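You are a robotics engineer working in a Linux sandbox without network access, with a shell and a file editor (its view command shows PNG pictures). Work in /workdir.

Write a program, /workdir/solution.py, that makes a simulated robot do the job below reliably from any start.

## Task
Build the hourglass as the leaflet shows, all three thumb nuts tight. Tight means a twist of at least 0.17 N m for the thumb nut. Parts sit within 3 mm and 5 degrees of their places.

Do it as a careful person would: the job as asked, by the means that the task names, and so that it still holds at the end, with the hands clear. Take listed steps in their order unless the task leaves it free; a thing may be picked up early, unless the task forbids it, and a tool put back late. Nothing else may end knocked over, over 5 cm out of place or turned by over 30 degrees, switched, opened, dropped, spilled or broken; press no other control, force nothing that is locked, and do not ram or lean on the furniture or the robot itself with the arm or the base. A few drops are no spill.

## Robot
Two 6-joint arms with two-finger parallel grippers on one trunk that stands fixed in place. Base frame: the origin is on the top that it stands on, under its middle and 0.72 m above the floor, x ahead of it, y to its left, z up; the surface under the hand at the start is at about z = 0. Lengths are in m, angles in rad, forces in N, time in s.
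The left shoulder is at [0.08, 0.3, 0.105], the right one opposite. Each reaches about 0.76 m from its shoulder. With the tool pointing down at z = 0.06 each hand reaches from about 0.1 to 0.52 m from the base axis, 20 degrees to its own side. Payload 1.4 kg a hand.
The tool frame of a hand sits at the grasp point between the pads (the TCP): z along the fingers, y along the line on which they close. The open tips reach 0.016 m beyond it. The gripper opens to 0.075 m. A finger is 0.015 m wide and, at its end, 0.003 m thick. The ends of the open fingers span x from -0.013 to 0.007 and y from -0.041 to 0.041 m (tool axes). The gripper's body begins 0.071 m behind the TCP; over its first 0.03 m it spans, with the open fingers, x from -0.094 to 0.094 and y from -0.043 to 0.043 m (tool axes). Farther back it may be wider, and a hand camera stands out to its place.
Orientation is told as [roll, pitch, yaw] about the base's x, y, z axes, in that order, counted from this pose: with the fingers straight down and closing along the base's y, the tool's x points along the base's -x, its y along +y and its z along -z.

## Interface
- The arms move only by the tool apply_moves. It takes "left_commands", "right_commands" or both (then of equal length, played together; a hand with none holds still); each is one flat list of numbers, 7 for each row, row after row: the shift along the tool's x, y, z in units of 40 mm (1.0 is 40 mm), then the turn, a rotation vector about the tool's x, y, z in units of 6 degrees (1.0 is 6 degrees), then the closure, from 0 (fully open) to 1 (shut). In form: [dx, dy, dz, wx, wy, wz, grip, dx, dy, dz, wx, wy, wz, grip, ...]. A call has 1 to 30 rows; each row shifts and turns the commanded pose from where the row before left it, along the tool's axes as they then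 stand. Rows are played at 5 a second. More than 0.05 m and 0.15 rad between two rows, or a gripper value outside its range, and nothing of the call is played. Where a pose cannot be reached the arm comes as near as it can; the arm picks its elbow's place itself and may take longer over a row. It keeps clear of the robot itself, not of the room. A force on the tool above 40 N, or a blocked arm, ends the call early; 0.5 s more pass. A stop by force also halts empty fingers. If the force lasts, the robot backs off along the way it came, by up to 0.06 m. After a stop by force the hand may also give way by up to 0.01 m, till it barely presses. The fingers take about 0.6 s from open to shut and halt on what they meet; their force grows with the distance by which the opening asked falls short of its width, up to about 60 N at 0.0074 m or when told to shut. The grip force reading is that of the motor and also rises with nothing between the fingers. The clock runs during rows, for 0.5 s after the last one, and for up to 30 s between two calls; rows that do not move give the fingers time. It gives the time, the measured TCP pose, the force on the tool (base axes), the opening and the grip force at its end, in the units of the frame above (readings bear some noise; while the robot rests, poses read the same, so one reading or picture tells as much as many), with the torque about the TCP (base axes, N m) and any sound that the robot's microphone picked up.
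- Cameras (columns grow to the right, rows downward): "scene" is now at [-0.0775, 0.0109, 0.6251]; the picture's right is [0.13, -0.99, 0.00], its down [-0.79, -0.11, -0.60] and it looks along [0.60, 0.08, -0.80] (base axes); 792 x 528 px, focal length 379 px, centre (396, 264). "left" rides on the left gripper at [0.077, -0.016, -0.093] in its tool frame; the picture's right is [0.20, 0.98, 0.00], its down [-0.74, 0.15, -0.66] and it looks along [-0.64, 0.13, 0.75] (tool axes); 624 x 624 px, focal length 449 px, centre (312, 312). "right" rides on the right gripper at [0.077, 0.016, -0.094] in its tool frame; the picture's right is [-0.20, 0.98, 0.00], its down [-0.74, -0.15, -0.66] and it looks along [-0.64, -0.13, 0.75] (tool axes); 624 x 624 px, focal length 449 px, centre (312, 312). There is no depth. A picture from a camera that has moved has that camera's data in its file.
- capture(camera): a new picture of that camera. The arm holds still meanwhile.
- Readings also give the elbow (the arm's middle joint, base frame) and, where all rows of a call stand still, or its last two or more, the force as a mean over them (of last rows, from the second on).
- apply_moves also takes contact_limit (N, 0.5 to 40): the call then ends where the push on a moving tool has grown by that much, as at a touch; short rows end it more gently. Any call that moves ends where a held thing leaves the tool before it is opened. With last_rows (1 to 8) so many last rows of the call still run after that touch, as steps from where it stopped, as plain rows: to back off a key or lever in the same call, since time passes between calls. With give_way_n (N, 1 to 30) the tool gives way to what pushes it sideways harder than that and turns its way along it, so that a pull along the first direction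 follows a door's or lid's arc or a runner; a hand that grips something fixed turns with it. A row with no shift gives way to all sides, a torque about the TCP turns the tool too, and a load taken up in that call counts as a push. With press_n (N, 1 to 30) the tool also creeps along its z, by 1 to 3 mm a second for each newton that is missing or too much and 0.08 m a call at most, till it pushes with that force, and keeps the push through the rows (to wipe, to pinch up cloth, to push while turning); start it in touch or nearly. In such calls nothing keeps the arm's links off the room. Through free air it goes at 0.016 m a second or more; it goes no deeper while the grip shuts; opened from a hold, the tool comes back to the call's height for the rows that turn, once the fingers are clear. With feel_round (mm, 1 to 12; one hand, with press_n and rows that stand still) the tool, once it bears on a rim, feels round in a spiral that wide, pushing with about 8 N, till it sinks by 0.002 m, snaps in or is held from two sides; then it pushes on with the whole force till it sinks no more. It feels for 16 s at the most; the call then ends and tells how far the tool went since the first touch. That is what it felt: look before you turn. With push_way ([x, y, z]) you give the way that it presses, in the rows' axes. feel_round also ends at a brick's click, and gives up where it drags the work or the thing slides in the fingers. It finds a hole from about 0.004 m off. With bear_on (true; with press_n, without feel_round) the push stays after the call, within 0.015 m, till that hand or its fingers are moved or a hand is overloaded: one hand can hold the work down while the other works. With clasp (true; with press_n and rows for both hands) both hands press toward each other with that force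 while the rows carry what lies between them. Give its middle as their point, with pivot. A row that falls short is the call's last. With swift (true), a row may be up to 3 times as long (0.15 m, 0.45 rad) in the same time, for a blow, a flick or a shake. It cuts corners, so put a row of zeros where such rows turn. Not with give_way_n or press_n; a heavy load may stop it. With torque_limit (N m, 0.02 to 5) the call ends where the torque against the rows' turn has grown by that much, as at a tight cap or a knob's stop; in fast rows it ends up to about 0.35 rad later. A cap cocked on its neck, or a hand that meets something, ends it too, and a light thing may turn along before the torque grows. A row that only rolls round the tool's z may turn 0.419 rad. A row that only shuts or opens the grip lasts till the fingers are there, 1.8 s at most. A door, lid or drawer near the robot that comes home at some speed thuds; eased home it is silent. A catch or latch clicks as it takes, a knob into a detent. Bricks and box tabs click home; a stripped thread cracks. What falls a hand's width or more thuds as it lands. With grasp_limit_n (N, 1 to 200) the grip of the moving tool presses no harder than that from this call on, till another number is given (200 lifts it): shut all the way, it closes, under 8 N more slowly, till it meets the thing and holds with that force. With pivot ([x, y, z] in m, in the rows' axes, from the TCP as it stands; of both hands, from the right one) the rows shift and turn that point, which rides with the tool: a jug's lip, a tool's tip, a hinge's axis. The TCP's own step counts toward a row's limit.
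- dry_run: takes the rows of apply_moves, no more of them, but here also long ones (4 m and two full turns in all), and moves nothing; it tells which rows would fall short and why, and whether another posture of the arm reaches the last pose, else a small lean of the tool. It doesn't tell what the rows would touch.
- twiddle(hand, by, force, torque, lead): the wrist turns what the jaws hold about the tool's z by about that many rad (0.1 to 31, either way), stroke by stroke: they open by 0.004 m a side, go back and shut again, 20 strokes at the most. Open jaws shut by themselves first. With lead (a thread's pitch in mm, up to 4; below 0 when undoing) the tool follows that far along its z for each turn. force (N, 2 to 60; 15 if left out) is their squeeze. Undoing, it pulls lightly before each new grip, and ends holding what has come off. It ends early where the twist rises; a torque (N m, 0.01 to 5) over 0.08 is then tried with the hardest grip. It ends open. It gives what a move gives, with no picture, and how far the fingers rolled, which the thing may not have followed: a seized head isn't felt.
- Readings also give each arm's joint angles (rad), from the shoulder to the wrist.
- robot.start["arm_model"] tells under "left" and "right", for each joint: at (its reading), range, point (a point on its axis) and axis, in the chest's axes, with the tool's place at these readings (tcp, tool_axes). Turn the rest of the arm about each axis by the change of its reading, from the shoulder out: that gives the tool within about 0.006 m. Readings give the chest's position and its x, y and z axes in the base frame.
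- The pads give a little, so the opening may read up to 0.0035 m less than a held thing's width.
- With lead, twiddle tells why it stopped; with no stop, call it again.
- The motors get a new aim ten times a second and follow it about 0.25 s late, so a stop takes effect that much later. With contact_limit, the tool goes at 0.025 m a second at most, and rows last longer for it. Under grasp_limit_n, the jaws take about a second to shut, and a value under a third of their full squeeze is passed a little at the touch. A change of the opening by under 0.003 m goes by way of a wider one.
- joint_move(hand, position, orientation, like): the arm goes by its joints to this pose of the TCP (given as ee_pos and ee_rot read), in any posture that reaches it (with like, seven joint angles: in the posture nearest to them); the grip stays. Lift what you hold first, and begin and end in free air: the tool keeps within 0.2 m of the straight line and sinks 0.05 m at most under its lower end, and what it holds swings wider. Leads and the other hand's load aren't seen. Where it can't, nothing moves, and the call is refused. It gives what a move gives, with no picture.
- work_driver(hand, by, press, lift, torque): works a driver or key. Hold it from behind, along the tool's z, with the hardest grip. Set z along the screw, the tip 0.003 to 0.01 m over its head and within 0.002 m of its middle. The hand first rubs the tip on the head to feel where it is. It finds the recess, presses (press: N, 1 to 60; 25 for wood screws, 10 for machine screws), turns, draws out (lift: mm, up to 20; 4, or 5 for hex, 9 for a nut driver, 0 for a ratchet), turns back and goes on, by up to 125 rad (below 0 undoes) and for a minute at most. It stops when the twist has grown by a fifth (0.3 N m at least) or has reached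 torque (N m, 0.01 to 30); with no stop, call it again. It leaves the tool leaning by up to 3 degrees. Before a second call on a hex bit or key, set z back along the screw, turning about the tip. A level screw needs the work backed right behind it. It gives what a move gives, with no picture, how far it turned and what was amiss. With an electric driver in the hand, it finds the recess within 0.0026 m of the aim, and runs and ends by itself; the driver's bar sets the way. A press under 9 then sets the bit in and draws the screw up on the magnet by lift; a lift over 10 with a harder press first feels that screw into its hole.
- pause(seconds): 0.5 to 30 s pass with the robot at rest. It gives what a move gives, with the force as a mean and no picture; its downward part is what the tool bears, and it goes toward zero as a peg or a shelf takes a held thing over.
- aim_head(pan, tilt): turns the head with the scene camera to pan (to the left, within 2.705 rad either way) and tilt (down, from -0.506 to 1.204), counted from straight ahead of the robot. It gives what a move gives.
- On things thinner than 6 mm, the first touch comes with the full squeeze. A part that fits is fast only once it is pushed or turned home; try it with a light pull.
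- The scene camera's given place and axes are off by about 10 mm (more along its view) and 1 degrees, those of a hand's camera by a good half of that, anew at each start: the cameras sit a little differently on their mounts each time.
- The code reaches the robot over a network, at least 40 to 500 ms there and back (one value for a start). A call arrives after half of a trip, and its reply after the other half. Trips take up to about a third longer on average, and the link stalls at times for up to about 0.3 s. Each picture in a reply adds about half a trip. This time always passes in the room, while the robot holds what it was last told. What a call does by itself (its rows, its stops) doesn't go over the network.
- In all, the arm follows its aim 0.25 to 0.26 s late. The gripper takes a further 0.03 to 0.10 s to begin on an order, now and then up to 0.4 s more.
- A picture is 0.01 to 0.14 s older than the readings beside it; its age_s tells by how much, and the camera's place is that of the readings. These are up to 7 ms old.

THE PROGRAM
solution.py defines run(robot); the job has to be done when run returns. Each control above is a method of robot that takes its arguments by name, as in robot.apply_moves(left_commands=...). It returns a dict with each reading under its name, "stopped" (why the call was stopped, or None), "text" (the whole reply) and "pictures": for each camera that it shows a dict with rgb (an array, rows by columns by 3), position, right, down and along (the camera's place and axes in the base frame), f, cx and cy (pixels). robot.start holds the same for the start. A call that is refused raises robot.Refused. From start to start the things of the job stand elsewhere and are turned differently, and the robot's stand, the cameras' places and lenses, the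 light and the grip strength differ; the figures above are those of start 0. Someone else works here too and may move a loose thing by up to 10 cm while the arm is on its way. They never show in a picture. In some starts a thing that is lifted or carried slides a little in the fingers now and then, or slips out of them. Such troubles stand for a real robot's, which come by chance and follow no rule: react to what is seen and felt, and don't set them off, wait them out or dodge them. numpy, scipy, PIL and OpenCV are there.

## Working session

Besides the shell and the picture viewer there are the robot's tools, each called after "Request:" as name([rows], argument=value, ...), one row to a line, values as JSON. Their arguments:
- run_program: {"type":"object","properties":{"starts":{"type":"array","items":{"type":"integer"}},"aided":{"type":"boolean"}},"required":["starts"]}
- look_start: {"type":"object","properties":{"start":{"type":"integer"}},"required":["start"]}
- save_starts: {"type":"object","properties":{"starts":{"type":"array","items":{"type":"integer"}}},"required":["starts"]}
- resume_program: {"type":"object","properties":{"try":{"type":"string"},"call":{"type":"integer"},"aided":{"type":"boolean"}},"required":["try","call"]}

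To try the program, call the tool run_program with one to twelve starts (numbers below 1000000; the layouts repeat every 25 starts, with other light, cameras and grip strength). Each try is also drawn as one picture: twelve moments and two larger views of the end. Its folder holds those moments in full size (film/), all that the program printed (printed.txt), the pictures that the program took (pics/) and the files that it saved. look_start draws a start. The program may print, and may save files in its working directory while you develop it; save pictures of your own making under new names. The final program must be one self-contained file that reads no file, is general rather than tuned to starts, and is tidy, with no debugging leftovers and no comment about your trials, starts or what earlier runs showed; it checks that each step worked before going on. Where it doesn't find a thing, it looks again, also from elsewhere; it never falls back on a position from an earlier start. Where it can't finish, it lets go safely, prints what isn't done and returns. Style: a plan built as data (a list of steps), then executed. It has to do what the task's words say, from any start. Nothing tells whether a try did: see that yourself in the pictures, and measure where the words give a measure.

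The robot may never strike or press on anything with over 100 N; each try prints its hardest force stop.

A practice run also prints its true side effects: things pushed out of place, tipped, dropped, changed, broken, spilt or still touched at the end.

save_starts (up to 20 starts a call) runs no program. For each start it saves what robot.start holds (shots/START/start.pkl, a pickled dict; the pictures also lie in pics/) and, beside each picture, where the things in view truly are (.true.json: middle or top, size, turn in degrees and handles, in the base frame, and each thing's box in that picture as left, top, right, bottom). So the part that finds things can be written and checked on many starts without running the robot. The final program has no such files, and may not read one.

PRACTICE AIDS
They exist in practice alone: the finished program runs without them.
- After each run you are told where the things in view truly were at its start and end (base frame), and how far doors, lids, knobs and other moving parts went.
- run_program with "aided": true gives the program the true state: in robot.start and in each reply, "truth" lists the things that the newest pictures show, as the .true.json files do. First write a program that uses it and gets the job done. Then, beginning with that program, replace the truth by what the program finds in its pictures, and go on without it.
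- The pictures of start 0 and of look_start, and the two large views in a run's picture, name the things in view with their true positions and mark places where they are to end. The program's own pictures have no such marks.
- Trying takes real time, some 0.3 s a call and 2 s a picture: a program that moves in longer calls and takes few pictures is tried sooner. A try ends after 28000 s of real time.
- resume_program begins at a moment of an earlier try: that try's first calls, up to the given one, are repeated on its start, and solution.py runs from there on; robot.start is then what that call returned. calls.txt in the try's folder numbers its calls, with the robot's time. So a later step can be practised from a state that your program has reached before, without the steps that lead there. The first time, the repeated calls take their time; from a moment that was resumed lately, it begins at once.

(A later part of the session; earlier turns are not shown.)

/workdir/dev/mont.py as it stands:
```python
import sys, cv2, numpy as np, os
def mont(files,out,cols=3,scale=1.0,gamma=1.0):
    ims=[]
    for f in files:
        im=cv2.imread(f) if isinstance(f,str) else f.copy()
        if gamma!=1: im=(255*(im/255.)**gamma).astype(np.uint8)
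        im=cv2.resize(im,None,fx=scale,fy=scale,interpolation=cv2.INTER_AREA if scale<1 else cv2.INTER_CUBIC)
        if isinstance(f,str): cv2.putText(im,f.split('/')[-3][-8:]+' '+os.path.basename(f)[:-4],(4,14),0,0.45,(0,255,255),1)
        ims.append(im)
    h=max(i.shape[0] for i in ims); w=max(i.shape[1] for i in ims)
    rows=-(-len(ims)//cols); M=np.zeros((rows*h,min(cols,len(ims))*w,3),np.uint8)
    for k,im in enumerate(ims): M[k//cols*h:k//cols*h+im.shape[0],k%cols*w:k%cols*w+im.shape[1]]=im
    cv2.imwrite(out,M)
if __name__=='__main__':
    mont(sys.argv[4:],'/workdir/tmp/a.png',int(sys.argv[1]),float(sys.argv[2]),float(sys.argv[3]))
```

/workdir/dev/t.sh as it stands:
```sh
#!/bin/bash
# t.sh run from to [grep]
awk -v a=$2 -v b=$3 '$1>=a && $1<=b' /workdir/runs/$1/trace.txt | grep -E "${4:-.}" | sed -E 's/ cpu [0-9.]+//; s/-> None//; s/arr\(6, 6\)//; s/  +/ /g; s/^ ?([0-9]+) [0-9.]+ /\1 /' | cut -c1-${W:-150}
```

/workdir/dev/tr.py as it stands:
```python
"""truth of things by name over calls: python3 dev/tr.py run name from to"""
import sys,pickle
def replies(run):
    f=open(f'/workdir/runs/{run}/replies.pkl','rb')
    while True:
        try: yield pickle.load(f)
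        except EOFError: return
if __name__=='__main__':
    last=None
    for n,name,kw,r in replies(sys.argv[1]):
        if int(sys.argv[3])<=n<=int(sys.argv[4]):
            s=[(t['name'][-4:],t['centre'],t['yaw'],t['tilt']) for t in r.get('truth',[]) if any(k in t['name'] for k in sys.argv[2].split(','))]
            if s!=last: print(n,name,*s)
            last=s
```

```bash
cd /workdir; F='s/ (foot|boar|leaf|plan|bulb|ring|top|colu)(\([^)]*\))?//g'; W=150 dev/t.sh 028_start57 324 345 | sed -E "$F" | head -40; echo; W=150 dev/t.sh 028_start36 1824 1962 | sed -E "$F" | grep -v "look left$\|choose_pick.*inf\|settle\|withdraw\|open_to\|travel\|restart" | head -90
```

```text
324 STOPPED apply_moves stopped in row 8 (left hand): the held thing left the tool; the commanded pose is now the measured one
325 restart calls 1
325 glide P[420.5 -82.6 69.7] 0.011 -> EXC calls 3
325 PRINT the left arm was stopped: stopped in row 8 (left hand): the held thing left the tool; the commanded pose is now the measured one; trying aga
325 recover collar
325 forget collar calls 0
326 open_to 0.014 calls 1
328 withdraw calls 2
328 search collar [ 0.419 -0.089 0.049]
328 view left [ 0.4 -0.05 0.01] 0.33
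330 travel [-0.583 0.435 1.032 1.455 0.318 -0.095] None calls 2
331 look left coll(7,7,-1)
331 discover collar True None [444. -88. 9.](7,8,-1 t89/90)
331 === step 6 put a collar on rod 2
331 pick_up collar
331 choose_pick World [collar,collar] collar False -> <inf > calls 0
331 choose_pick World [collar,collar] collar True -> <inf > calls 0
331 choose_pick World [collar,collar] collar False -> <inf > calls 0
331 choose_pick World [collar,collar] collar True -> <inf > calls 0
331 choose_pick World [collar,collar] collar False -> <inf > calls 0
331 choose_pick World [collar,collar] collar True -> <24.9 right [444. -88. 9.] tilt 105> calls 0
331 shove collar
331 take right collar Grip <8.4 >
333 travel [ 1.43 -0.15 1.3 1.45 0. 0. ] calls 2
334 open_to 0.04 calls 1
336 travel [ 0.302 0.418 1.598 0.698 -0.411 0.415] 0.04 calls 3
337 look right coll
337 PRINT the brass collar lies otherwise than it seemed; trying again
337 recover collar
339 withdraw calls 2
339 === step 6 put a collar on rod 2
339 pick_up collar
339 choose_pick World [collar,collar] collar False -> <inf > calls 0
339 choose_pick World [collar,collar] collar True -> <inf > calls 0
339 choose_pick World [collar,collar] collar False -> <inf > calls 0
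339 choose_pick World [collar,collar] collar True -> <inf > calls 0
339 choose_pick World [collar,collar] collar False -> <inf > calls 0
339 choose_pick World [collar,collar] collar True -> <24.5 right [442. -84. 9.] tilt 105> calls 0
339 shove collar
339 take right collar Grip <8.0 >

1824 PRINT the thumb nut doesn't go on; trying again
1824 recover nut
1825 glide P[430.1 179. 214.6] 0.007 calls 1
1835 === step 12 screw a thumb nut onto rod 1
1835 screw_on nut
1835 locate nut nut
1836 look left nut(3,3,-1 t3/3) nut(1,2,0)
1836 choose_stroke World nut -> [left,Grip,[ 0.123 0.036 -0.051 -0.138 -0.226 -0.313 -0.4 ]] calls 0
1837 TEXT heard: thud
1841 glide [P[429.3 179.8 197.4],P[429.3 179.7 197.4],P[429.3 179.6 197.4],P[429.3 179.5 197.4],P[429.3 179.4 197.4],P[429.3 179.3 197.4]] 0.042 calls
1842 look left nut(1,2,0)
1847 shut 20 calls 1 gap 23.8
1849 glide arr(6, 4, 4) 0.042 calls 2
1849 stroke 0.174 0.15 0.0235
1852 glide [P[429.4 180.1 197.4],P[429.4 180. 197.4],P[429.3 179.8 197.4],P[429.3 179.6 197.4],P[429.2 179.5 197.4],P[429.2 179.3 197.4]] 0.042 calls 
1853 look left nut(1,1,0)
1855 shut 20 calls 1 gap 23.6
1857 glide arr(6, 4, 4) 0.042 calls 2
1857 stroke 0.1738 0.05 0.0236
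1860 glide [P[429.3 179.9 197.4],P[429.2 179.7 197.4],P[429.2 179.5 197.4],P[429.1 179.4 197.4],P[429.1 179.2 197.4],P[429.1 179. 197.4]] 0.042 calls 
1861 look left nut(1,1,0)
1862 shut 20 calls 1 gap 23.3
1864 glide arr(6, 4, 4) 0.042 calls 2
1864 stroke 0.174 0.09 0.0233
1867 glide [P[429.2 179.6 197.4],P[429.2 179.4 197.4],P[429.1 179.2 197.4],P[429.1 179.1 197.4],P[429.1 178.9 197.4],P[429. 178.7 197.4]] 0.042 calls 
1868 look left nut(1,1,0)
1869 shut 20 calls 1 gap 23.5
1871 glide arr(6, 4, 4) 0.042 calls 2
1871 stroke 0.174 0.14 0.0235
1874 glide [P[429. 179.4 197.4],P[428.9 179.3 197.4],P[428.9 179.1 197.4],P[428.9 178.9 197.4],P[428.8 178.8 197.4],P[428.8 178.6 197.4]] 0.042 calls 
1875 look left nut(1,1,0)
1876 shut 20 calls 1 gap 23.7
1878 glide arr(6, 4, 4) 0.042 calls 2
1878 stroke 0.1739 0.1 0.0237
1881 glide [P[429.4 179.4 197.4],P[429.3 179.2 197.4],P[429.3 179.1 197.4],P[429.2 178.9 197.4],P[429.2 178.7 197.4],P[429.2 178.5 197.4]] 0.042 calls
1882 look left nut(1,1,0)
1884 shut 20 calls 1 gap 23.7
1886 glide arr(6, 4, 4) 0.042 calls 2
1886 stroke 0.174 0.1 0.0238
1890 glide [P[429.3 179.2 197.4],P[429.2 179.1 197.4],P[429.2 178.9 197.4],P[429.1 178.7 197.4],P[429.1 178.6 197.4],P[429.1 178.4 197.4]] 0.042 calls
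1891 look left nut(1,1,1)
1894 shut 20 calls 1 gap 23.9
1896 glide arr(6, 4, 4) 0.042 calls 2
1896 stroke 0.1741 0.09 0.024
1899 glide [P[429. 179.2 197.4],P[428.9 179. 197.4],P[428.9 178.9 197.4],P[428.9 178.7 197.4],P[428.8 178.5 197.4],P[428.8 178.4 197.4]] 0.042 calls 2
1901 shut 20 calls 1 gap 23.9
1903 glide arr(6, 4, 4) 0.042 calls 2
1903 stroke 0.1741 0.1 0.024
1906 glide [P[429.3 179.2 197.4],P[429.2 179.1 197.4],P[429.2 178.9 197.4],P[429.1 178.7 197.4],P[429.1 178.5 197.4],P[429.1 178.4 197.4]] 0.042 calls
1907 look left nut(1,1,1)
1908 shut 20 calls 1 gap 23.7
1910 glide arr(6, 4, 4) 0.042 calls 2
1910 stroke 0.1741 0.13 0.0239
1913 glide [P[429.1 179.2 197.4],P[429.1 179. 197.4],P[429. 178.8 197.4],P[429. 178.7 197.4],P[429. 178.5 197.4],P[428.9 178.3 197.4]] 0.042 calls 2
1914 look left nut(1,1,1)
1915 shut 20 calls 1 gap 23.8
1917 glide arr(6, 4, 4) 0.042 calls 2
1917 stroke 0.1743 0.07 0.0239
1920 glide [P[429.6 179.4 197.4],P[429.6 179.2 197.4],P[429.5 179.1 197.4],P[429.5 178.9 197.4],P[429.4 178.7 197.4],P[429.4 178.5 197.4]] 0.042 calls
1921 look left nut(1,1,1)
1924 shut 20 calls 1 gap 23.5
1926 STOPPED apply_moves stopped in row 4 (left hand): the torque grew by the amount asked; the commanded pose is now the measured one
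1927 glide arr(6, 4, 4) 0.042 -> EXC calls 3
1927 leave nut nut
1930 locate nut nut
1931 look left coll(1,1,-0) !nut(-94,7,19 t3/0) coll(1,1,-1) nut(2,1,-0)(1,2,-
1931 === step 13 screw a thumb nut onto rod 2
1931 screw_on nut
1931 bring left nut
1934 look left !nut(-15,-85,26) nut(2,1,-0)
1934 glance [0.417 0.092 0.208]
1936 look scene coll(1,1,-0) coll(1,1,-1) nut(0,1,0) held?(-15,
1937 look left !nut(-14,-86,24)
1937 glance [0.45 0.13 0.091]
1939 look scene coll(1,1,-0) coll(1,1,-1) nut(2,1,-0) nut(0,1,0
1941 glide arr(2, 4, 4) 0.011 calls 2
1941 enter left nut 6.109
1941 line_up left nut 6.109 [0. 0.]
1942 look left coll(1,1,-1) nut(2,1,0) !nut(-14,-88,13)
1942 glance [0.418 0.089 0.195]
1944 look scene coll(1,1,-0) coll(1,1,-1) nut(2,1,0) nut(0,1,0) held?(-14,-88,13)
1945 look left !nut(-14,-87,13)
1945 line 4.855 [-1.5 4.5 1.1 -0. -0.1 0. ]
1948 look left nut(2,1,0) !nut(-15,-85,16)
1948 glance [0.417 0.092 0.198]
1950 look scene coll(1,1,-0) coll(1,1,-1) nut(0,1,0) held?(-15,-85,16)
1951 look left !nut(-15,-85,16)
1951 PRINT the thumb nut can't be made out in the fingers; trying again
1951 recover nut
1953 glide P[415.4 92.6 214.7] 0.007 calls 2
```

```bash
cd /workdir; F='s/ (foot|boar|plan|bulb|ring|top|colu)(\([^)]*\))?//g'; python3 dev/mont.py 3 0.8 0.8 runs/028_start57/ov/0331.jpg runs/028_start57/ov/0337.jpg $(ls runs/028_start57/ov/*.jpg | sed -n 5p); python3 - <<'EOF'
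import sys; sys.path.insert(0,'/workdir/dev')
from tr import replies
last=None
for n,name,kw,r in replies('028_start39'):
    for t in r.get('truth',[]):
        if 'leaflet' in t['name'] and t['centre'][0]<.3:
            s=(t['name'],t['centre'],t['yaw'])
            if s!=last: print(n,name,s)
            last=s
EOF
W=120 dev/t.sh 028_start39 1724 1860 "view|travel|PRINT|glance" | awk 'NR<=44'
```

```text
12 apply_moves ('leaflet', [-0.135, -0.515, 0.133], -135.0)
1807 capture ('leaflet', [-0.046, -0.599, 0.133], -126.0)
1724 PRINT no thumb nut can be taken as it lies; trying again
1726 view right [0.7 0.05 0.01] 0.33
1730 travel [0.651 0.701 1.009 0.686 0.272 1.678] None calls 4
1731 view right [ 0.55 -0.05 0.01] 0.33
1735 travel [ 0.253 -0.024 1.522 1.102 -0.142 -1.627] None calls 4
1736 view left [0.3 0.3 0.01] 0.33
1740 travel [-1.43 -0.15 1.3 1.45 0. 0. ] calls 4
1744 travel [ 0.365 -0.702 2.049 1.478 0.222 1.29 ] None calls 4
1749 travel [ 1.43 -0.15 1.3 1.45 0. 0. ] calls 4
1749 glance [0.7 0.1 0.01]
1751 glance [0.1 0.4 0.01]
1753 glance [0.3 0.3 0.01]
1755 view left [0.7 0.1 0.01] 0.33
1759 travel [-0.194 0.716 0.784 1.108 0.172 1.679] None calls 4
1760 view left [0.6 0. 0.01] 0.33
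1764 travel [-0.513 0.507 1.066 1.01 0.006 -1.736] None calls 4
1765 view left [0.35 0.5 0.01] 0.33
1769 travel [ 0.736 -0.014 1.526 1.443 0.095 1.862] None calls 4
1770 view left [0.1 0.4 0.01] 0.33
1771 view left [0.75 0.05 0.01] 0.33
1775 travel [-0.258 0.676 1.033 0.665 0.187 -1.904] None calls 4
1776 view left [ 0.65 -0.05 0.01] 0.33
1778 travel [-1.015 0.729 0.744 1.183 -0.644 -1.548] None calls 2
1779 view left [0.3 0.3 0.01] 0.33
1781 travel [-0.459 -0.638 2.018 1.467 -0.25 -0.683] None calls 2
1782 view left [0.15 0.5 0.01] 0.33
1784 travel [ 1.214 -0.336 1.695 1.43 0.156 1.797] None calls 2
1785 view left [0.7 0.1 0.01] 0.33
1789 travel [ 0.069 0.739 0.899 0.811 0.406 -1.999] None calls 4
1790 PRINT a thumb nut is nowhere to be seen; trying again
1792 view left [0.5 0. 0.01] 0.33
1794 travel [-0.307 0.46 1.106 1.25 0.463 -0.821] None calls 2
1795 view left [0.3 0.3 0.01] 0.33
1799 travel [ 0.008 -0.761 2.07 1.448 0.003 1.054] None calls 4
1800 view left [0.1 0.35 0.01] 0.33
1805 travel [ 1.43 -0.15 1.3 1.45 0. 0. ] calls 4
1805 glance [0.75 0.05 0.01]
1807 glance [0.65 0.05 0.01]
1809 glance [ 0.45 -0.1 0.01]
1811 view left [0.75 0.55 0.01] 0.33
1813 travel [ 0.245 0.681 1.027 0.668 -0.196 -1.945] None calls 2
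1814 view left [0.7 0.15 0.01] 0.33
1817 travel [-0.23 0.752 0.661 1.17 0.017 -1.718] None calls 3
1818 view left [ 0.7 -0.05 0.01] 0.33
```

View /workdir/tmp/a.png

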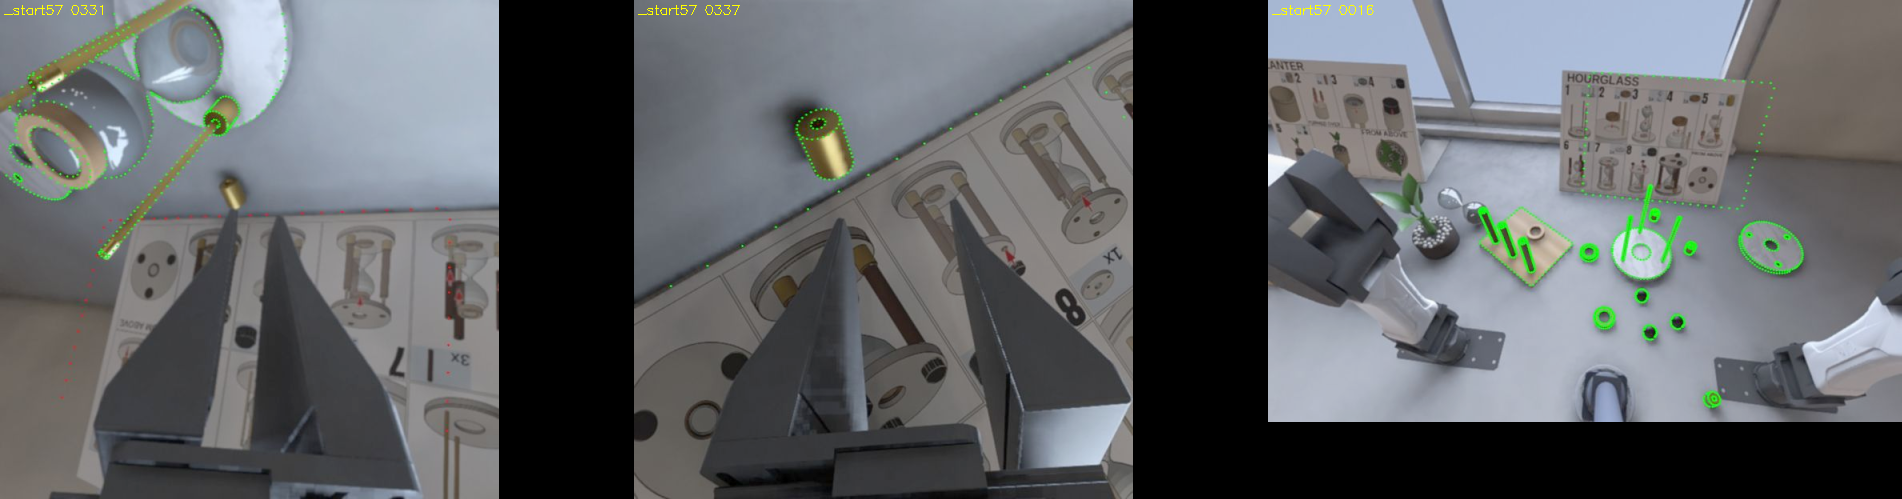

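```bash
cd /workdir; wc -l src/*; cat src/92_skills*
```

```text
    37 src/00_head.py
   142 src/10_geometry.py
   250 src/20_shapes.py
    71 src/30_kinematics.py
   280 src/40_vision.py
   191 src/50_estimate.py
   177 src/60_arm.py
   365 src/70_world.py
   168 src/80_room.py
   227 src/82_motion.py
   372 src/85_grasp.py
   212 src/90_scout.py
   646 src/92_skills.py
    57 src/95_plan.py
  3195 total
# ------------------------------------------------------------------ skills

LINE_UP_GAP = 4.5 * MM
# Where to aim when a part has not gone on, along and across the camera's view.
SECOND_TRIES = np.array([(0, 0), (0, 0), (0, 0), (0.8, 0), (-0.8, 0), (0, 0.8), (0, -0.8),
                         (1.8, 0), (-1.8, 0), (3, 0), (-3, 0)]) * MM
TIGHT = 0.17   # N m
PITCH, NUT_TURNS = 1 * MM, 6.3
LIGHT_GRIP, HARD_GRIP = 20, 58   # N
CRAMPED = 4.0   # the cost of a pick with some 3 mm of room


class Builder:
    """The skills that the steps of the plan call on."""

    def __init__(self, robot):
        self.world = World(robot)
        self.movers = {side: Mover(self.world, arm) for side, arm in self.world.arms.items()}
        self.scout = Scout(self.world, self.movers)
        self.grip = None

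    def holder(self):
        return next((mover for mover in self.movers.values() if mover.arm.held), None)

    def lift_hands(self, _):
        self.scout.lift_hands()

    def survey(self, _):
        self.scout.survey()

    # Taking hold

    def fetch(self, seat):
        """Ends with a part in a hand, held so that it can be fitted; gives that hand's mover."""
        for _ in range(5):
            mover = self.holder() or self.pick_up(seat)
            if self.grip.fits and np.isfinite(self.landing(mover, seat).cost):
                return mover
            self.grip.penalty += self.grip.fits
            places = Places(self.world, mover.arm.held)
            self.set_down(mover, places, places.onward(seat)[1])
        raise Trouble(f"the {seat.shape.name} can't be brought into a grip that serves")

    def spare_parts(self, shape):
        """The parts to choose from; one that lies amiss on the foot comes before all others."""
        world = self.world
        if not world.loose(shape):
            self.scout.search(shape)
        return [part for part in world.loose(shape) if part.parent is world.foot] or world.loose(shape)

    def pick_up(self, seat):
        world, parts = self.world, self.spare_parts(seat.shape)
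        pick = self.best_pick(parts, seat)
        if pick.approach is None or pick.approach.cost > pick.grip.penalty + CRAMPED:
            if self.shove(pick.part or parts[0]):
                pick = self.best_pick(self.spare_parts(seat.shape), seat)
        if np.isfinite(pick.cost):
            mover = self.movers[pick.arm.side]
            self.take(mover, pick.part, pick.grip, pick.approach)
            return mover
        place, eyes = parts[0].middle, []
        for _ in range(2):
            self.scout.view(self.scout.nearest(place), place, 0.25, parts[0], eyes)
            self.scout.comb(SEARCH_ORDER)
        raise Trouble(f"no {seat.shape.name} can be taken as it lies")

    def best_pick(self, parts, seat):
        for margin, by_table in itertools.product((SCENERY_MARGIN, 0.0, -10 * MM), (False, True)):
            with self.world.keeping_from_scenery(margin):
                pick = choose_pick(self.world, parts, seat, by_table)
            if np.isfinite(pick.cost):
                break
        return pick

    def shove(self, part):
        """Pushes a small part out of a tight spot by an arm's base; gives whether it did."""
        world, start = self.world, part.pose[:3, 3]
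        by_base = min(norm(start - base) for base in BASES.values()) < 0.14
        if not by_base or part.shape.height > 30 * MM or lean(part.pose) > 20 * DEG:
            return False
        chosen = choose_shove(world, part)
        if chosen is None:
            return False
        goal, gap = chosen
        for _ in range(8):
            left = norm((goal - part.pose[:3, 3])[:2])
            mover, moved = self.push(part, goal, min(left, 20 * MM), 0.0, gap)
            part.put(world.base, shift(*moved) @ part.pose, doubt(6, 0.1, 0.1, 6))
            world.look(mover.arm.side)
            if left < 26 * MM or not world.sees(part):
                break
        mover.withdraw()
        self.scout.view(mover, part.middle, 0.25, part)
        self.sight(mover, part)
        return True

    def take(self, mover, part, grip, approach):
        world, arm = self.world, mover.arm
        self.scout.ready(mover)
        if not part.found:
            raise Trouble(f"the {part.shape.name} was not where it had been seen")
        mover.travel(approach.postures[0], grip.opening)
        tool = turn(Z, approach.spin) @ grip.tool
        for height in (18 * MM, 0.0):
            self.sight(mover, part)
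            room = Room(world, arm, grip.opening, touched=[part])
            way = shift(z=np.linspace(height + 20 * MM, 0, 4)) @ part.pose @ tool
            postures, spare = arm.solve(way)
            if (spare.min() < 0 or room.clearance(postures).min() < -2 * MM
                    or norm((way[0, :3, 3] - arm.pose[:3, 3])[:2]) > 15 * MM):
                raise Trouble(f"the {part.shape.name} lies otherwise than it seemed")
            goal = shift(z=height) @ part.pose @ tool
            mover.glide(shift(z=1.5 * MM) @ goal, GENTLE if height else SLOW)
            mover.settle(goal, goal[:3, 3], tolerance(2.5, 2 + height / 4, 5, 8))
        world.look(arm.side, [part])
        goal = part.pose @ tool
        mover.settle(goal, goal[:3, 3], tolerance(1.6, 1.2, 4, 6))
        mover.shut(grip.force)
        if abs(arm.gap - grip.width) > 5 * MM:
            mover.open_to(grip.opening)
            part.loosen(3 * part.leeway())
            raise Trouble(f"the fingers did not close on the {part.shape.name}")
        lift = 40 * MM
        if part.parent is world.foot and part.shape in (COLLAR, COLUMN, TOP):
            lift = ROD_TOP + 12 * MM - part.local[2, 3]
        if part.parent is world.base:
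            part.taken_from = part.pose
        self.note_hold(arm, part, inverse(tool))
        self.grip = grip
        mover.glide(shift(z=lift) @ arm.pose, GENTLE / 2)
        self.check_hold(mover)

    @staticmethod
    def note_hold(arm, part, meant):
        """The jaws have centred the part between them and squared it to their pads."""
        part.attach(arm)
        part.loosen(part.leeway() * [0.5, 12, 0.5, 4, 0.7, 4])
        square = np.r_[0, 0, 0, unit(cross(part.local[:3, 2], np.eye(3)[Y]))]
        centred = twist_about(PAD - part.local[:3, 3])[Y]
        part.measure(arm, meant, np.outer(square, square) / DEG ** 2
                     + np.outer(centred, centred) / (0.5 * MM) ** 2)
        arm.held = part

    def sight(self, mover, part):
        """Makes sure with the hand's camera that a loose part is still there."""
        world = self.world
        world.look(mover.arm.side)
        if not world.sees(part):
            back = mover.arm.joints
            self.scout.view(mover, part.middle, 0.25, part)
            if world.sees(part):
                mover.travel(back)
        if not world.sees(part):
            place = part.middle
            world.forget(part)
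            self.scout.comb([part.shape], [part.shape], around=place)
            if not part.found:
                mover.withdraw()
                self.scout.search(part.shape, place)
            raise Trouble(f"the {part.shape.name} was not where it had been seen")
        self.scout.comb(SEARCH_ORDER)

    def has_slipped(self, arm):
        return arm.held and arm.gap < self.grip.width / 2 + 2 * MM

    def check_hold(self, mover, others=None):
        """Makes sure that the part is still in the fingers, and sees how it sits in them."""
        arm, part = mover.arm, mover.arm.held
        if self.has_slipped(arm):
            raise Trouble(f"the {part.shape.name} has slipped out of the fingers")
        part.loosen(0.1 * part.leeway())
        sightings = part.sightings
        for eye in self.scout.eyes():
            self.world.look(eye, others and [*others, part])
        if part.sightings == sightings:
            part.loosen(part.leeway() * [2, 2, 2, 2, 8, 2])
            self.scout.glance(part.middle)
            self.world.look(arm.side, [part])
        if part.sightings == sightings and part.misses > 5:
            raise Trouble(f"the {part.shape.name} can't be made out in the fingers")

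    def set_down(self, mover, places, onward=0.0):
        """Puts the held part on the table, at the place from which it is best to go on."""
        world, arm, part = self.world, mover.arm, mover.arm.held
        costs = places.reaching(arm, part.local, self.grip.opening) + np.reshape(onward, (-1, 1))
        if np.isinf(costs.min(initial=np.inf)):
            raise Trouble(f"there is no place to set the {part.shape.name} down")
        place = places.poses[np.unravel_index(costs.argmin(), costs.shape)]
        mover.travel(arm.solve(shift(z=HOVER) @ place @ inverse(part.local))[0])
        for height in (10 * MM, 0.0):
            self.check_hold(mover)
            goal = shift(z=height) @ place @ inverse(part.local)
            mover.glide(shift(z=2 * MM) @ goal, GENTLE / 2)
            mover.settle(goal, place[:3, 3], tolerance(6, 1 + height / 4, 2, 20))
        mover.open_to(self.grip.opening)
        arm.held = None
        place[:2, 3] = part.pose[:2, 3]
        part.put(world.base, place, doubt(4, 0.3, 0.3, 6))
        mover.withdraw()
        self.scout.view(mover, part.middle, 0.25, part)
        self.sight(mover, part)

    # Putting in place

    def place_of(self, seat):
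        """The seat's pose, in line with the part that it mates with."""
        pose = self.world.foot.pose @ seat.pose
        for mate in self.world.assembly():
            if mate.shape is seat.mate:
                pose[:2, 3] = (mate.pose @ shift(z=mate.shape.height))[:2, 3]
        return pose

    def resting_place(self, seat):
        """Where to aim a part at last, so as to use its play.

        The upper ring is pushed toward the rods' middle, and the top toward that ring.
        """
        pose = seat.pose.copy()
        if seat.mate is BULB:
            off = (self.world.bulb.local @ shift(z=BULB.height))[:2, 3]
            pose[:2, 3] = -unit(off) * min(norm(off), 1.5 * MM)
        elif seat.shape is TOP:
            off = self.upper_ring().local[:2, 3]
            pose[:2, 3] = unit(off) * min(norm(off), 1.2 * MM)
        return self.world.foot.pose @ pose

    def upper_ring(self):
        return max(self.world.all_of(CORK), key=lambda ring: ring.middle[2])

    def landing(self, mover, seat):
        arm, part = mover.arm, mover.arm.held
        return cheapest(seat_approaches(self.world, arm, part, part.local, arm.gap + 8 * MM, seat,
                                        seat_spins(part.shape), -0.02))

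    def bring(self, mover, seat):
        """Carries the held part to the seat and lowers it there."""
        world, part = self.world, mover.arm.held
        approach, foot_was = self.landing(mover, seat), world.foot.pose
        mover.travel(approach.postures[0])
        self.check_hold(mover)
        if not world.sees_assembly():
            self.scout.glance(world.foot.middle)
        moved = (world.foot.pose - foot_was) @ seat.pose
        if world.foot.misses and not world.sees_assembly() or norm(moved[:3, 3]) > 8 * MM:
            self.scout.comb([FOOT])
            raise Trouble("the foot is not where it had been seen")

        def tools(way, place):
            shifts = shift(*world.foot.pose[:3, :3] @ np.reshape(way, (-1, 3)).T)
            return shifts @ place @ turn(Z, approach.spin) @ inverse(part.local)

        over = seat.entry + LINE_UP_GAP
        before = approach.way[approach.way[:, 2] > over + 3 * MM]
        mover.glide(tools(np.vstack([before, UP * (over + MM)]), self.place_of(seat)), GENTLE / 2)
        if seat.entry:
            self.enter(mover, seat, approach.spin)
            self.scout.make_way(mover)
        if seat.shape is NUT:
            return
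        end, place = approach.way[-1] + UP * MM, self.resting_place(seat)
        if not seat.slides and seat.entry:
            goal = tools(UP * self.height_over(part, seat), place)[0]
            mover.settle(goal, part.pose[:3, 3], tolerance(0.7, 2, 2, 20), nudges=3)
        if self.height_over(part, seat) > end[2] + 1.5 * MM:
            mover.glide(tools(end, place), GENTLE / 2, free=False)

    def height_over(self, part, seat):
        return (part.pose - self.place_of(seat))[2, 3]

    def enter(self, mover, seat, spin):
        """Lines the part up over its rod or hole and dips it, until it goes on."""
        arm, part = mover.arm, mover.arm.held

        def sink(depth, pace):
            """Lowers it by the shoulder alone; gives how far it is below the entry."""
            way = self.height_over(part, seat) - seat.entry + depth
            mover.follow(arm.joints + [[0, way / fall, 0, 0, 0, 0]], pace, free=False)
            return seat.entry - self.height_over(part, seat)

        enough = 3.5 * MM if seat.shape is NUT else 6 * MM
        for tries, aside in enumerate(SECOND_TRIES):
            if tries == (0 if seat.shape in (COLUMN, TOP) else 1):
                self.scout.watch(mover, self.place_of(seat)[:3, 3] + UP * seat.entry)
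                part.loosen(part.leeway())
            fall = self.line_up(mover, seat, spin, aside)
            for depth, least in np.array([(6, 1.0), (10, 3.0), (13, 6.0)]) * MM:
                sunk = sink(depth, SLOW / 2)
                part.loosen(part.leeway() * [0.1, 0.1, 0.2, 0.1, 0.35, 0.1])
                LOG('dip', aside, depth, sunk, mover.lag())
                if sunk > enough and self.is_on(mover, seat, enough - 1.5 * MM):
                    if not seat.mate:
                        self.note_threaded(part, seat)
                    return
                if not least < sunk < enough:
                    break
            sink(-LINE_UP_GAP - MM, SLOW)
            mover.refresh()
        raise Trouble(f"the {part.shape.name} doesn't go on")

    def is_on(self, mover, seat, depth):
        """Looks whether the held part has gone on so deep, and not slid in the fingers or past."""
        self.check_hold(mover, self.world.assembly())
        off = (mover.arm.held.pose - self.place_of(seat))[:3, 3]
        LOG('is_on', off * 1000, (seat.entry - off[2]) * 1000)
        return off[2] < seat.entry - depth and norm(off[:2]) < 4 * MM

    def note_threaded(self, part, seat):
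        """A part on its rods can't be far from their line."""
        pose = part.pose_in(self.world.foot)
        pose[:2, 3] = seat.pose[:2, 3]
        part.measure(self.world.foot, pose, np.diag([1, 1, 0, 0, 0, 0]) / (0.7 * MM) ** 2)

    def line_up(self, mover, seat, spin, aside):
        """Puts the part on the arc by which the shoulder alone will lower it into place.
< truncated lines 331-344 >
...ne', norm(scale @ twist_to(goal, part.pose)), (scale @ twist_to(goal, part.pose)).round(1))
            if norm(scale @ twist_to(goal, part.pose)) < enough:
                return -arc[2]
            tool = goal @ inverse(part.local)
            if lean(inverse(goal) @ part.pose) > 3 * DEG and arm.solve(shift(z=2 * MM) @ tool)[1] > 0:
                mover.glide(shift(z=2 * MM) @ tool, SLOW)
            mover.settle(tool, goal[:3, 3], scale)

    def release(self, mover, seat):
        """Lets the part go where it is; it should come to rest on the seat."""
        world, part = self.world, mover.arm.held
        mover.open_to(min(self.grip.width + 12 * MM, self.grip.opening))
        self.suppose_seated(mover.arm, seat)
        mover.withdraw()
        return part

    def suppose_seated(self, arm, seat):
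        """The part has left the hand over the seat."""
        part, foot = arm.held, self.world.foot
        was, arm.held = part.pose_in(foot), None
        rest = turn(Z, heading(was[:3, 0]))
        rest[:3, 3] = *was[:2, 3], NUT_START if seat.shape is NUT else seat.pose[2, 3]
        threaded = seat.shape in (COLLAR, COLUMN, TOP, NUT)
        if threaded:
            rest[:2, 3] = seat.pose[:2, 3]
        part.put(foot, rest, doubt(0.7 if threaded else 1.2, 1.5, 1.2, 1))
        part.let_go_at = was if seat.slides else None

    def locate(self, part, seat=None):
        """Looks at a part on the foot; from elsewhere too, unless it is seen on its seat."""
        world, mover = self.world, self.scout.nearest(part.middle)
        eyes, seen = [mover.arm.camera.pose[:3, 3]], False
        world.look(mover.arm.side)
        for tries_left in reversed(range(4)):
            seen |= world.sees(part)
            if seen and (seat is None or self.sits(part, seat)):
                return
            if tries_left:
                self.scout.view(mover, part.middle, 0.2, part, eyes)
        if seen:
            raise Trouble(f"the {part.shape.name} doesn't sit right")
        if part.fitted and part.misses < 2:
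            raise Trouble(f"the {part.shape.name} is hidden from view")
        if part.let_go_at is not None and not part.fitted:
            part.put(world.foot, part.let_go_at, doubt(1.5, 6, 7))
            part.let_go_at = None
            return self.locate(part, seat)
        place = part.middle
        world.forget(part)
        self.scout.search(part.shape, place)
        raise Trouble(f"the {part.shape.name} has not stayed in its place")

    @staticmethod
    def sits(part, seat):
        off = twist_to(part.local, seat.pose)
        slack = NUT_START - NUT_LEVEL if part.shape is NUT else 0
        return (norm(off[:2]) < 3.5 * MM and -2.5 * MM < off[2] < 2.5 * MM + slack
                and lean(part.local) < 4 * DEG)

    def occupant(self, seat):
        """The part that is thought to be on the seat, if any."""
        return next((part for part in self.world.all_of(seat.shape)
                     if part.found and part.parent is self.world.foot and self.sits(part, seat)), None)

    def fit(self, seat):
        """Fetches a part, puts it on its seat and checks it there."""
        part = self.occupant(seat)
        if part is None:
            mover = self.fetch(seat)
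            self.bring(mover, seat)
            part = self.release(mover, seat)
        self.locate(part, seat)
        part.fitted = True
        return part

    # The cork ring in the recess

    def slide_in(self, seat):
        """Sets a cork ring down on the foot and slides it into the recess.

        The hand is too wide to hold the ring over the recess, between the rods.
        """
        world = self.world
        ring = next((cork for cork in world.loose(CORK) if cork.parent is world.foot), None)
        if ring is None:
            gap = min((in_gap(rod) for rod in RODS), key=self.cost_of_gap)
            mover = self.fetch(gap)
            self.bring(mover, gap)
            ring = self.release(mover, gap)
        for _ in range(8):
            self.locate(ring)
            if self.sits(ring, seat):
                ring.fitted = True
                return
            self.push_ring(ring, self.place_of(seat)[:3, 3])
        raise Trouble("the cork ring doesn't drop into the recess")

    def cost_of_gap(self, gap):
        """How hard it is to set a cork ring down in this gap and to push it on from there."""
        world, mover = self.world, self.holder()
        cost = choose_push(world, CORK, self.place_of(gap)[:3, 3], world.foot.middle, [world.foot])[0]
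        if mover:
            return cost + min(self.landing(mover, gap).cost, 50)
        return cost + min(choose_pick(world, self.spare_parts(CORK), gap).cost, 50)

    def push_ring(self, ring, goal):
        """Pushes a ring on the foot a stretch toward the goal."""
        foot, left = self.world.foot, norm((goal - ring.pose[:3, 3])[:2])
        length = left + 4 * MM if left < 20 * MM else min(left - 12 * MM, 21 * MM)
        moved = self.push(ring, goal, length, FOOT_HEIGHT, 0.0)[1]
        rest, left = shift(*moved) @ ring.pose, left - norm(moved)
        rest[2, 3] = RECESS_FLOOR + 2 * MM if left < 4 * MM else FOOT_HEIGHT
        ring.put(foot, inverse(foot.pose) @ shift(*rest[:3, 3]),
                 doubt(2.5, 2.5, 4) if left < 8 * MM else doubt(2.5, 0.3, 0.3))

    def push(self, part, goal, length, floor, gap):
        """Pushes a part so far toward a goal; gives the mover, and the part's likely shift."""
        world, start = self.world, np.r_[part.pose[:2, 3], floor]
        cost, arm, tool = choose_push(world, part.shape, start, goal, [part], gap)
        if np.isinf(cost):
            raise Trouble(f"the fingers can't get behind the {part.shape.name}")
        mover, way = self.movers[arm.side], unit((goal - start) * [1, 1, 0])
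        self.scout.ready(mover)
        behind = shift(*-4 * MM * way) @ tool
        off = twist_to(behind, arm.pose)
        if norm(off[:3]) > 15 * MM or norm(off[3:]) > 0.15:
            mover.withdraw()
            mover.travel(arm.solve(shift(*over_start(part.shape, way)) @ tool)[0], gap)
            world.look(arm.side)
            tool = shift(*(part.pose[:3, 3] - start) * [1, 1, 0]) @ tool
            behind = shift(*-4 * MM * way) @ tool
        mover.glide(shift(z=MM) @ behind, SLOW)
        mover.settle(behind, behind[:3, 3], tolerance(1.0, 1.0, 4, 4))
        mover.glide(shift(*length * way) @ tool, SLOW / 2)
        moved = np.clip(dot((arm.pose - tool)[:3, 3], way), 0, norm((goal - start)[:2]))
        mover.glide(shift(*-4 * MM * way) @ arm.pose, SLOW)
        return mover, moved * way

    # The marble top

    def cover(self, seat):
        """Puts the top on the rods, and makes sure that it doesn't hang on the upper cork ring."""
        top = self.world.top
        if not (top.found and top.parent is self.world.foot and self.height_over(top, seat) < 8 * MM):
            for part in self.upper_ring(), self.world.bulb:
                part.loosen(2 * part.leeway())
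            mover = self.fetch(seat)
            self.bring(mover, seat)
            self.release(mover, seat)
        for _ in range(3):
            self.locate(top)
            if self.height_over(top, seat) < 2.5 * MM and lean(top.local) < 1.5 * DEG:
                break
            self.wiggle_bulb()
        else:
            self.take_off(top, seat)
        self.locate(top, seat)
        top.fitted = True

    def wiggle_bulb(self):
        """Stirs the bulb by its nub, through the hole in the top, to work the ring into its recess."""
        world = self.world
        arm, tool = choose_press(world)
        mover = self.movers[arm.side]
        self.scout.ready(mover)
        mover.travel(arm.solve(shift(z=30 * MM) @ tool)[0], 0.0)
        world.look(arm.side, world.assembly() + [world.top])
        arm, tool = choose_press(world)
        above = shift(z=14 * MM) @ tool
        mover.glide(above, SLOW)
        mover.settle(above, above[:3, 3], tolerance(1.2, 3, 4, 8))
        circles = np.vstack([circle(8) * 5 * MM, circle(8) * 8 * MM, 0 * UP]) - 8 * MM * UP
        mover.glide([shift(z=-8 * MM) @ tool, *shift(*circles.T) @ tool, shift(z=30 * MM) @ tool],
                    SLOW, free=False)
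        for part in [world.top, self.upper_ring(), world.bulb]:
            part.loosen(2 * part.leeway())

    def take_off(self, top, seat):
        """Lifts the top off again, if it still doesn't lie flat."""
        self.locate(top)
        if not self.sits(top, seat) or lean(top.local) > 2.5 * DEG:
            self.pick_up(seat)
            raise Trouble("the marble top hangs on the cork ring")

    # The thumb nuts

    def screw_on(self, seat):
        """Sets a thumb nut on its rod and turns it down with a light grip, which then slips.

        The turns are counted, and the count is held to the height at which the nut is seen.
        """
        nut = self.fit(seat)
        left = min(self.turns_left(nut) + 1.5, NUT_TURNS)
        for mover, tools in self.holds(nut, seat, LIGHT_GRIP, turns=9):
            before = mover.arm.pose
            stopped = self.wring(mover, tools, FAST, torque_limit=0.22)
            turned = abs(twist_to(mover.arm.pose, before)[5]) / (2 * np.pi)
            left = max(left - turned, self.turns_left(nut) - 2)
            if left < 0 or stopped and self.turns_left(nut) < 2.5:
                break
        self.leave(nut, seat)
        if self.turns_left(nut) > 3.5:
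            raise Trouble("the thumb nut doesn't go down its rod")

    @staticmethod
    def turns_left(nut):
        return (nut.local[2, 3] - NUT_LEVEL) / PITCH

    def tighten(self, seat):
        """Turns a nut with a hard grip, a little at a time, until it is well over tight.

        Either the motors read such a twist for several steps, or the hourglass begins
        to turn on the table, which takes about 0.3 N m.
        """
        world, nut = self.world, self.occupant(seat) or self.fit(seat)
        foot_was, excess = world.foot.pose, 0.0
        for mover, tools in self.holds(nut, seat, HARD_GRIP, turns=3):
            for tool in tools[1::2]:
                self.wring(mover, tool, SLOW / 2)
                excess = max(0.0, excess + mover.twist() - TIGHT)
                world.foot.loosen(twist_about((world.foot.pose - nut.pose)[:3, 3]) * doubt(0.5, 0, 0, 2))
                world.look(mover.arm.side, [world.top] + world.assembly())
                LOG('tight', mover.twist(), excess, np.degrees(twist_to(world.foot.pose, foot_was)[5]), mover.lag() * STIFFNESS)
                if excess > 0.25 or twist_to(world.foot.pose, foot_was)[5] < -4 * DEG:
                    return self.leave(nut, seat)
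        raise Trouble("the thumb nut doesn't come to a stop")

    def holds(self, nut, seat, force, turns):
        """Takes a new hold of a nut for each stroke.

        Yields the mover, and the tool's poses that turn the nut clockwise from there.
        """
        world = self.world
        arm, grip, spins = choose_stroke(world, nut)
        mover = self.movers[arm.side]
        self.scout.ready(mover)

        def tools(spins, lift=0.0):
            place = (world.foot.pose @ seat.pose)[:2, 3]
            level = max(nut.pose[2, 3] - 2 * MM, NUT_LEVEL)
            return shift(*place, level + lift) @ turn(Z, spins) @ grip.tool

        postures, spare = arm.solve(tools(spins, 30 * MM))
        mover.travel(postures[(spare + 0.1 * spins).argmax()], grip.opening)
        for _ in range(int(turns * 2 * np.pi / (spins[0] - spins[-1]))):
            turned = wrap(spins[0] - heading(arm.pose[:3, 1]) + np.pi / 2 - 2) + 2
            mover.refresh()
            mover.glide([*tools(spins[0] - np.linspace(turned, 0, 12)[1:-1], 4 * MM),
                         tools(spins[0], MM)], FAST)
            nut.loosen(doubt(0.1, 0.4, 0.2))
            world.foot.loosen(0.3 * world.foot.leeway())
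            world.look(arm.side, [world.foot, world.top, nut])
            if world.top.misses > 1:
                raise Trouble("the hourglass is not where it had been seen")
            mover.settle(tools(spins[0]), nut.middle, tolerance(1.7, 2, 4, 8))
            mover.shut(force)
            if abs(arm.gap - grip.width) > 4 * MM:
                mover.open_to(grip.opening)
                raise Trouble("the fingers did not close on the thumb nut")
            yield mover, tools(spins[1:], -0.5 * MM)
            LOG('stroke', nut.local[2, 3], mover.twist(), arm.gap)
            mover.open_to(grip.opening)

    @staticmethod
    def wring(mover, tools, pace, **options):
        """Turns the hand on a nut; gives whether the nut has stopped it."""
        try:
            mover.glide(tools, pace, free=False, **options)
        except Stopped as stop:
            if "torque" not in str(stop) and "left the tool" not in str(stop):
                raise
            return "torque" in str(stop)
        return False

    def leave(self, nut, seat):
        self.scout.at_work.open_to(STROKE_GRIPS[0].opening)
        self.scout.at_work.withdraw()
        self.locate(nut, seat)

    # When something has gone wrong

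    def recover(self, seat):
        """Gets the hands out of the way, and finds what has slipped from them or been moved."""
        world, lost = self.world, None
        for mover in self.movers.values():
            arm, part = mover.arm, mover.arm.held
            over_seat = part and world.foot.found and norm(
                (part.pose - self.place_of(seat))[:2, 3]) < 4 * MM
            if self.has_slipped(arm) and over_seat:
                self.suppose_seated(arm, seat)
            elif self.has_slipped(arm):
                arm.held, lost = None, (part.shape, part.middle)
                world.forget(part)
            elif over_seat and self.height_over(part, seat) < seat.entry + 10 * MM:
                rise = seat.entry + 12 * MM - self.height_over(part, seat)
                mover.glide(shift(z=rise) @ arm.pose, SLOW, free=False)
            if not arm.held and mover.closure == 1:
                mover.open_to(arm.gap + 14 * MM)
            if mover not in self.scout.parked:
                mover.withdraw()
        if self.scout.at_work:
            self.scout.make_way(self.scout.at_work)
        if lost:
            self.scout.search(*lost)
        if self.scout.calibrated and not world.foot.found:
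            self.scout.search(FOOT)
        elif self.scout.calibrated and (world.foot.misses or world.top.fitted and world.top.misses):
            self.scout.view(self.scout.at_work, world.foot.middle, 0.3, world.foot)
            self.scout.glance(world.foot.middle)

    def let_go(self):
        """Sets down what is held and folds the arms away."""
        mover = self.holder()
        if mover:
            with contextlib.suppress(Trouble):
                self.set_down(mover, Places(self.world, mover.arm.held))
        for mover in self.movers.values():
            with contextlib.suppress(Trouble):
                self.scout.park(mover)
```

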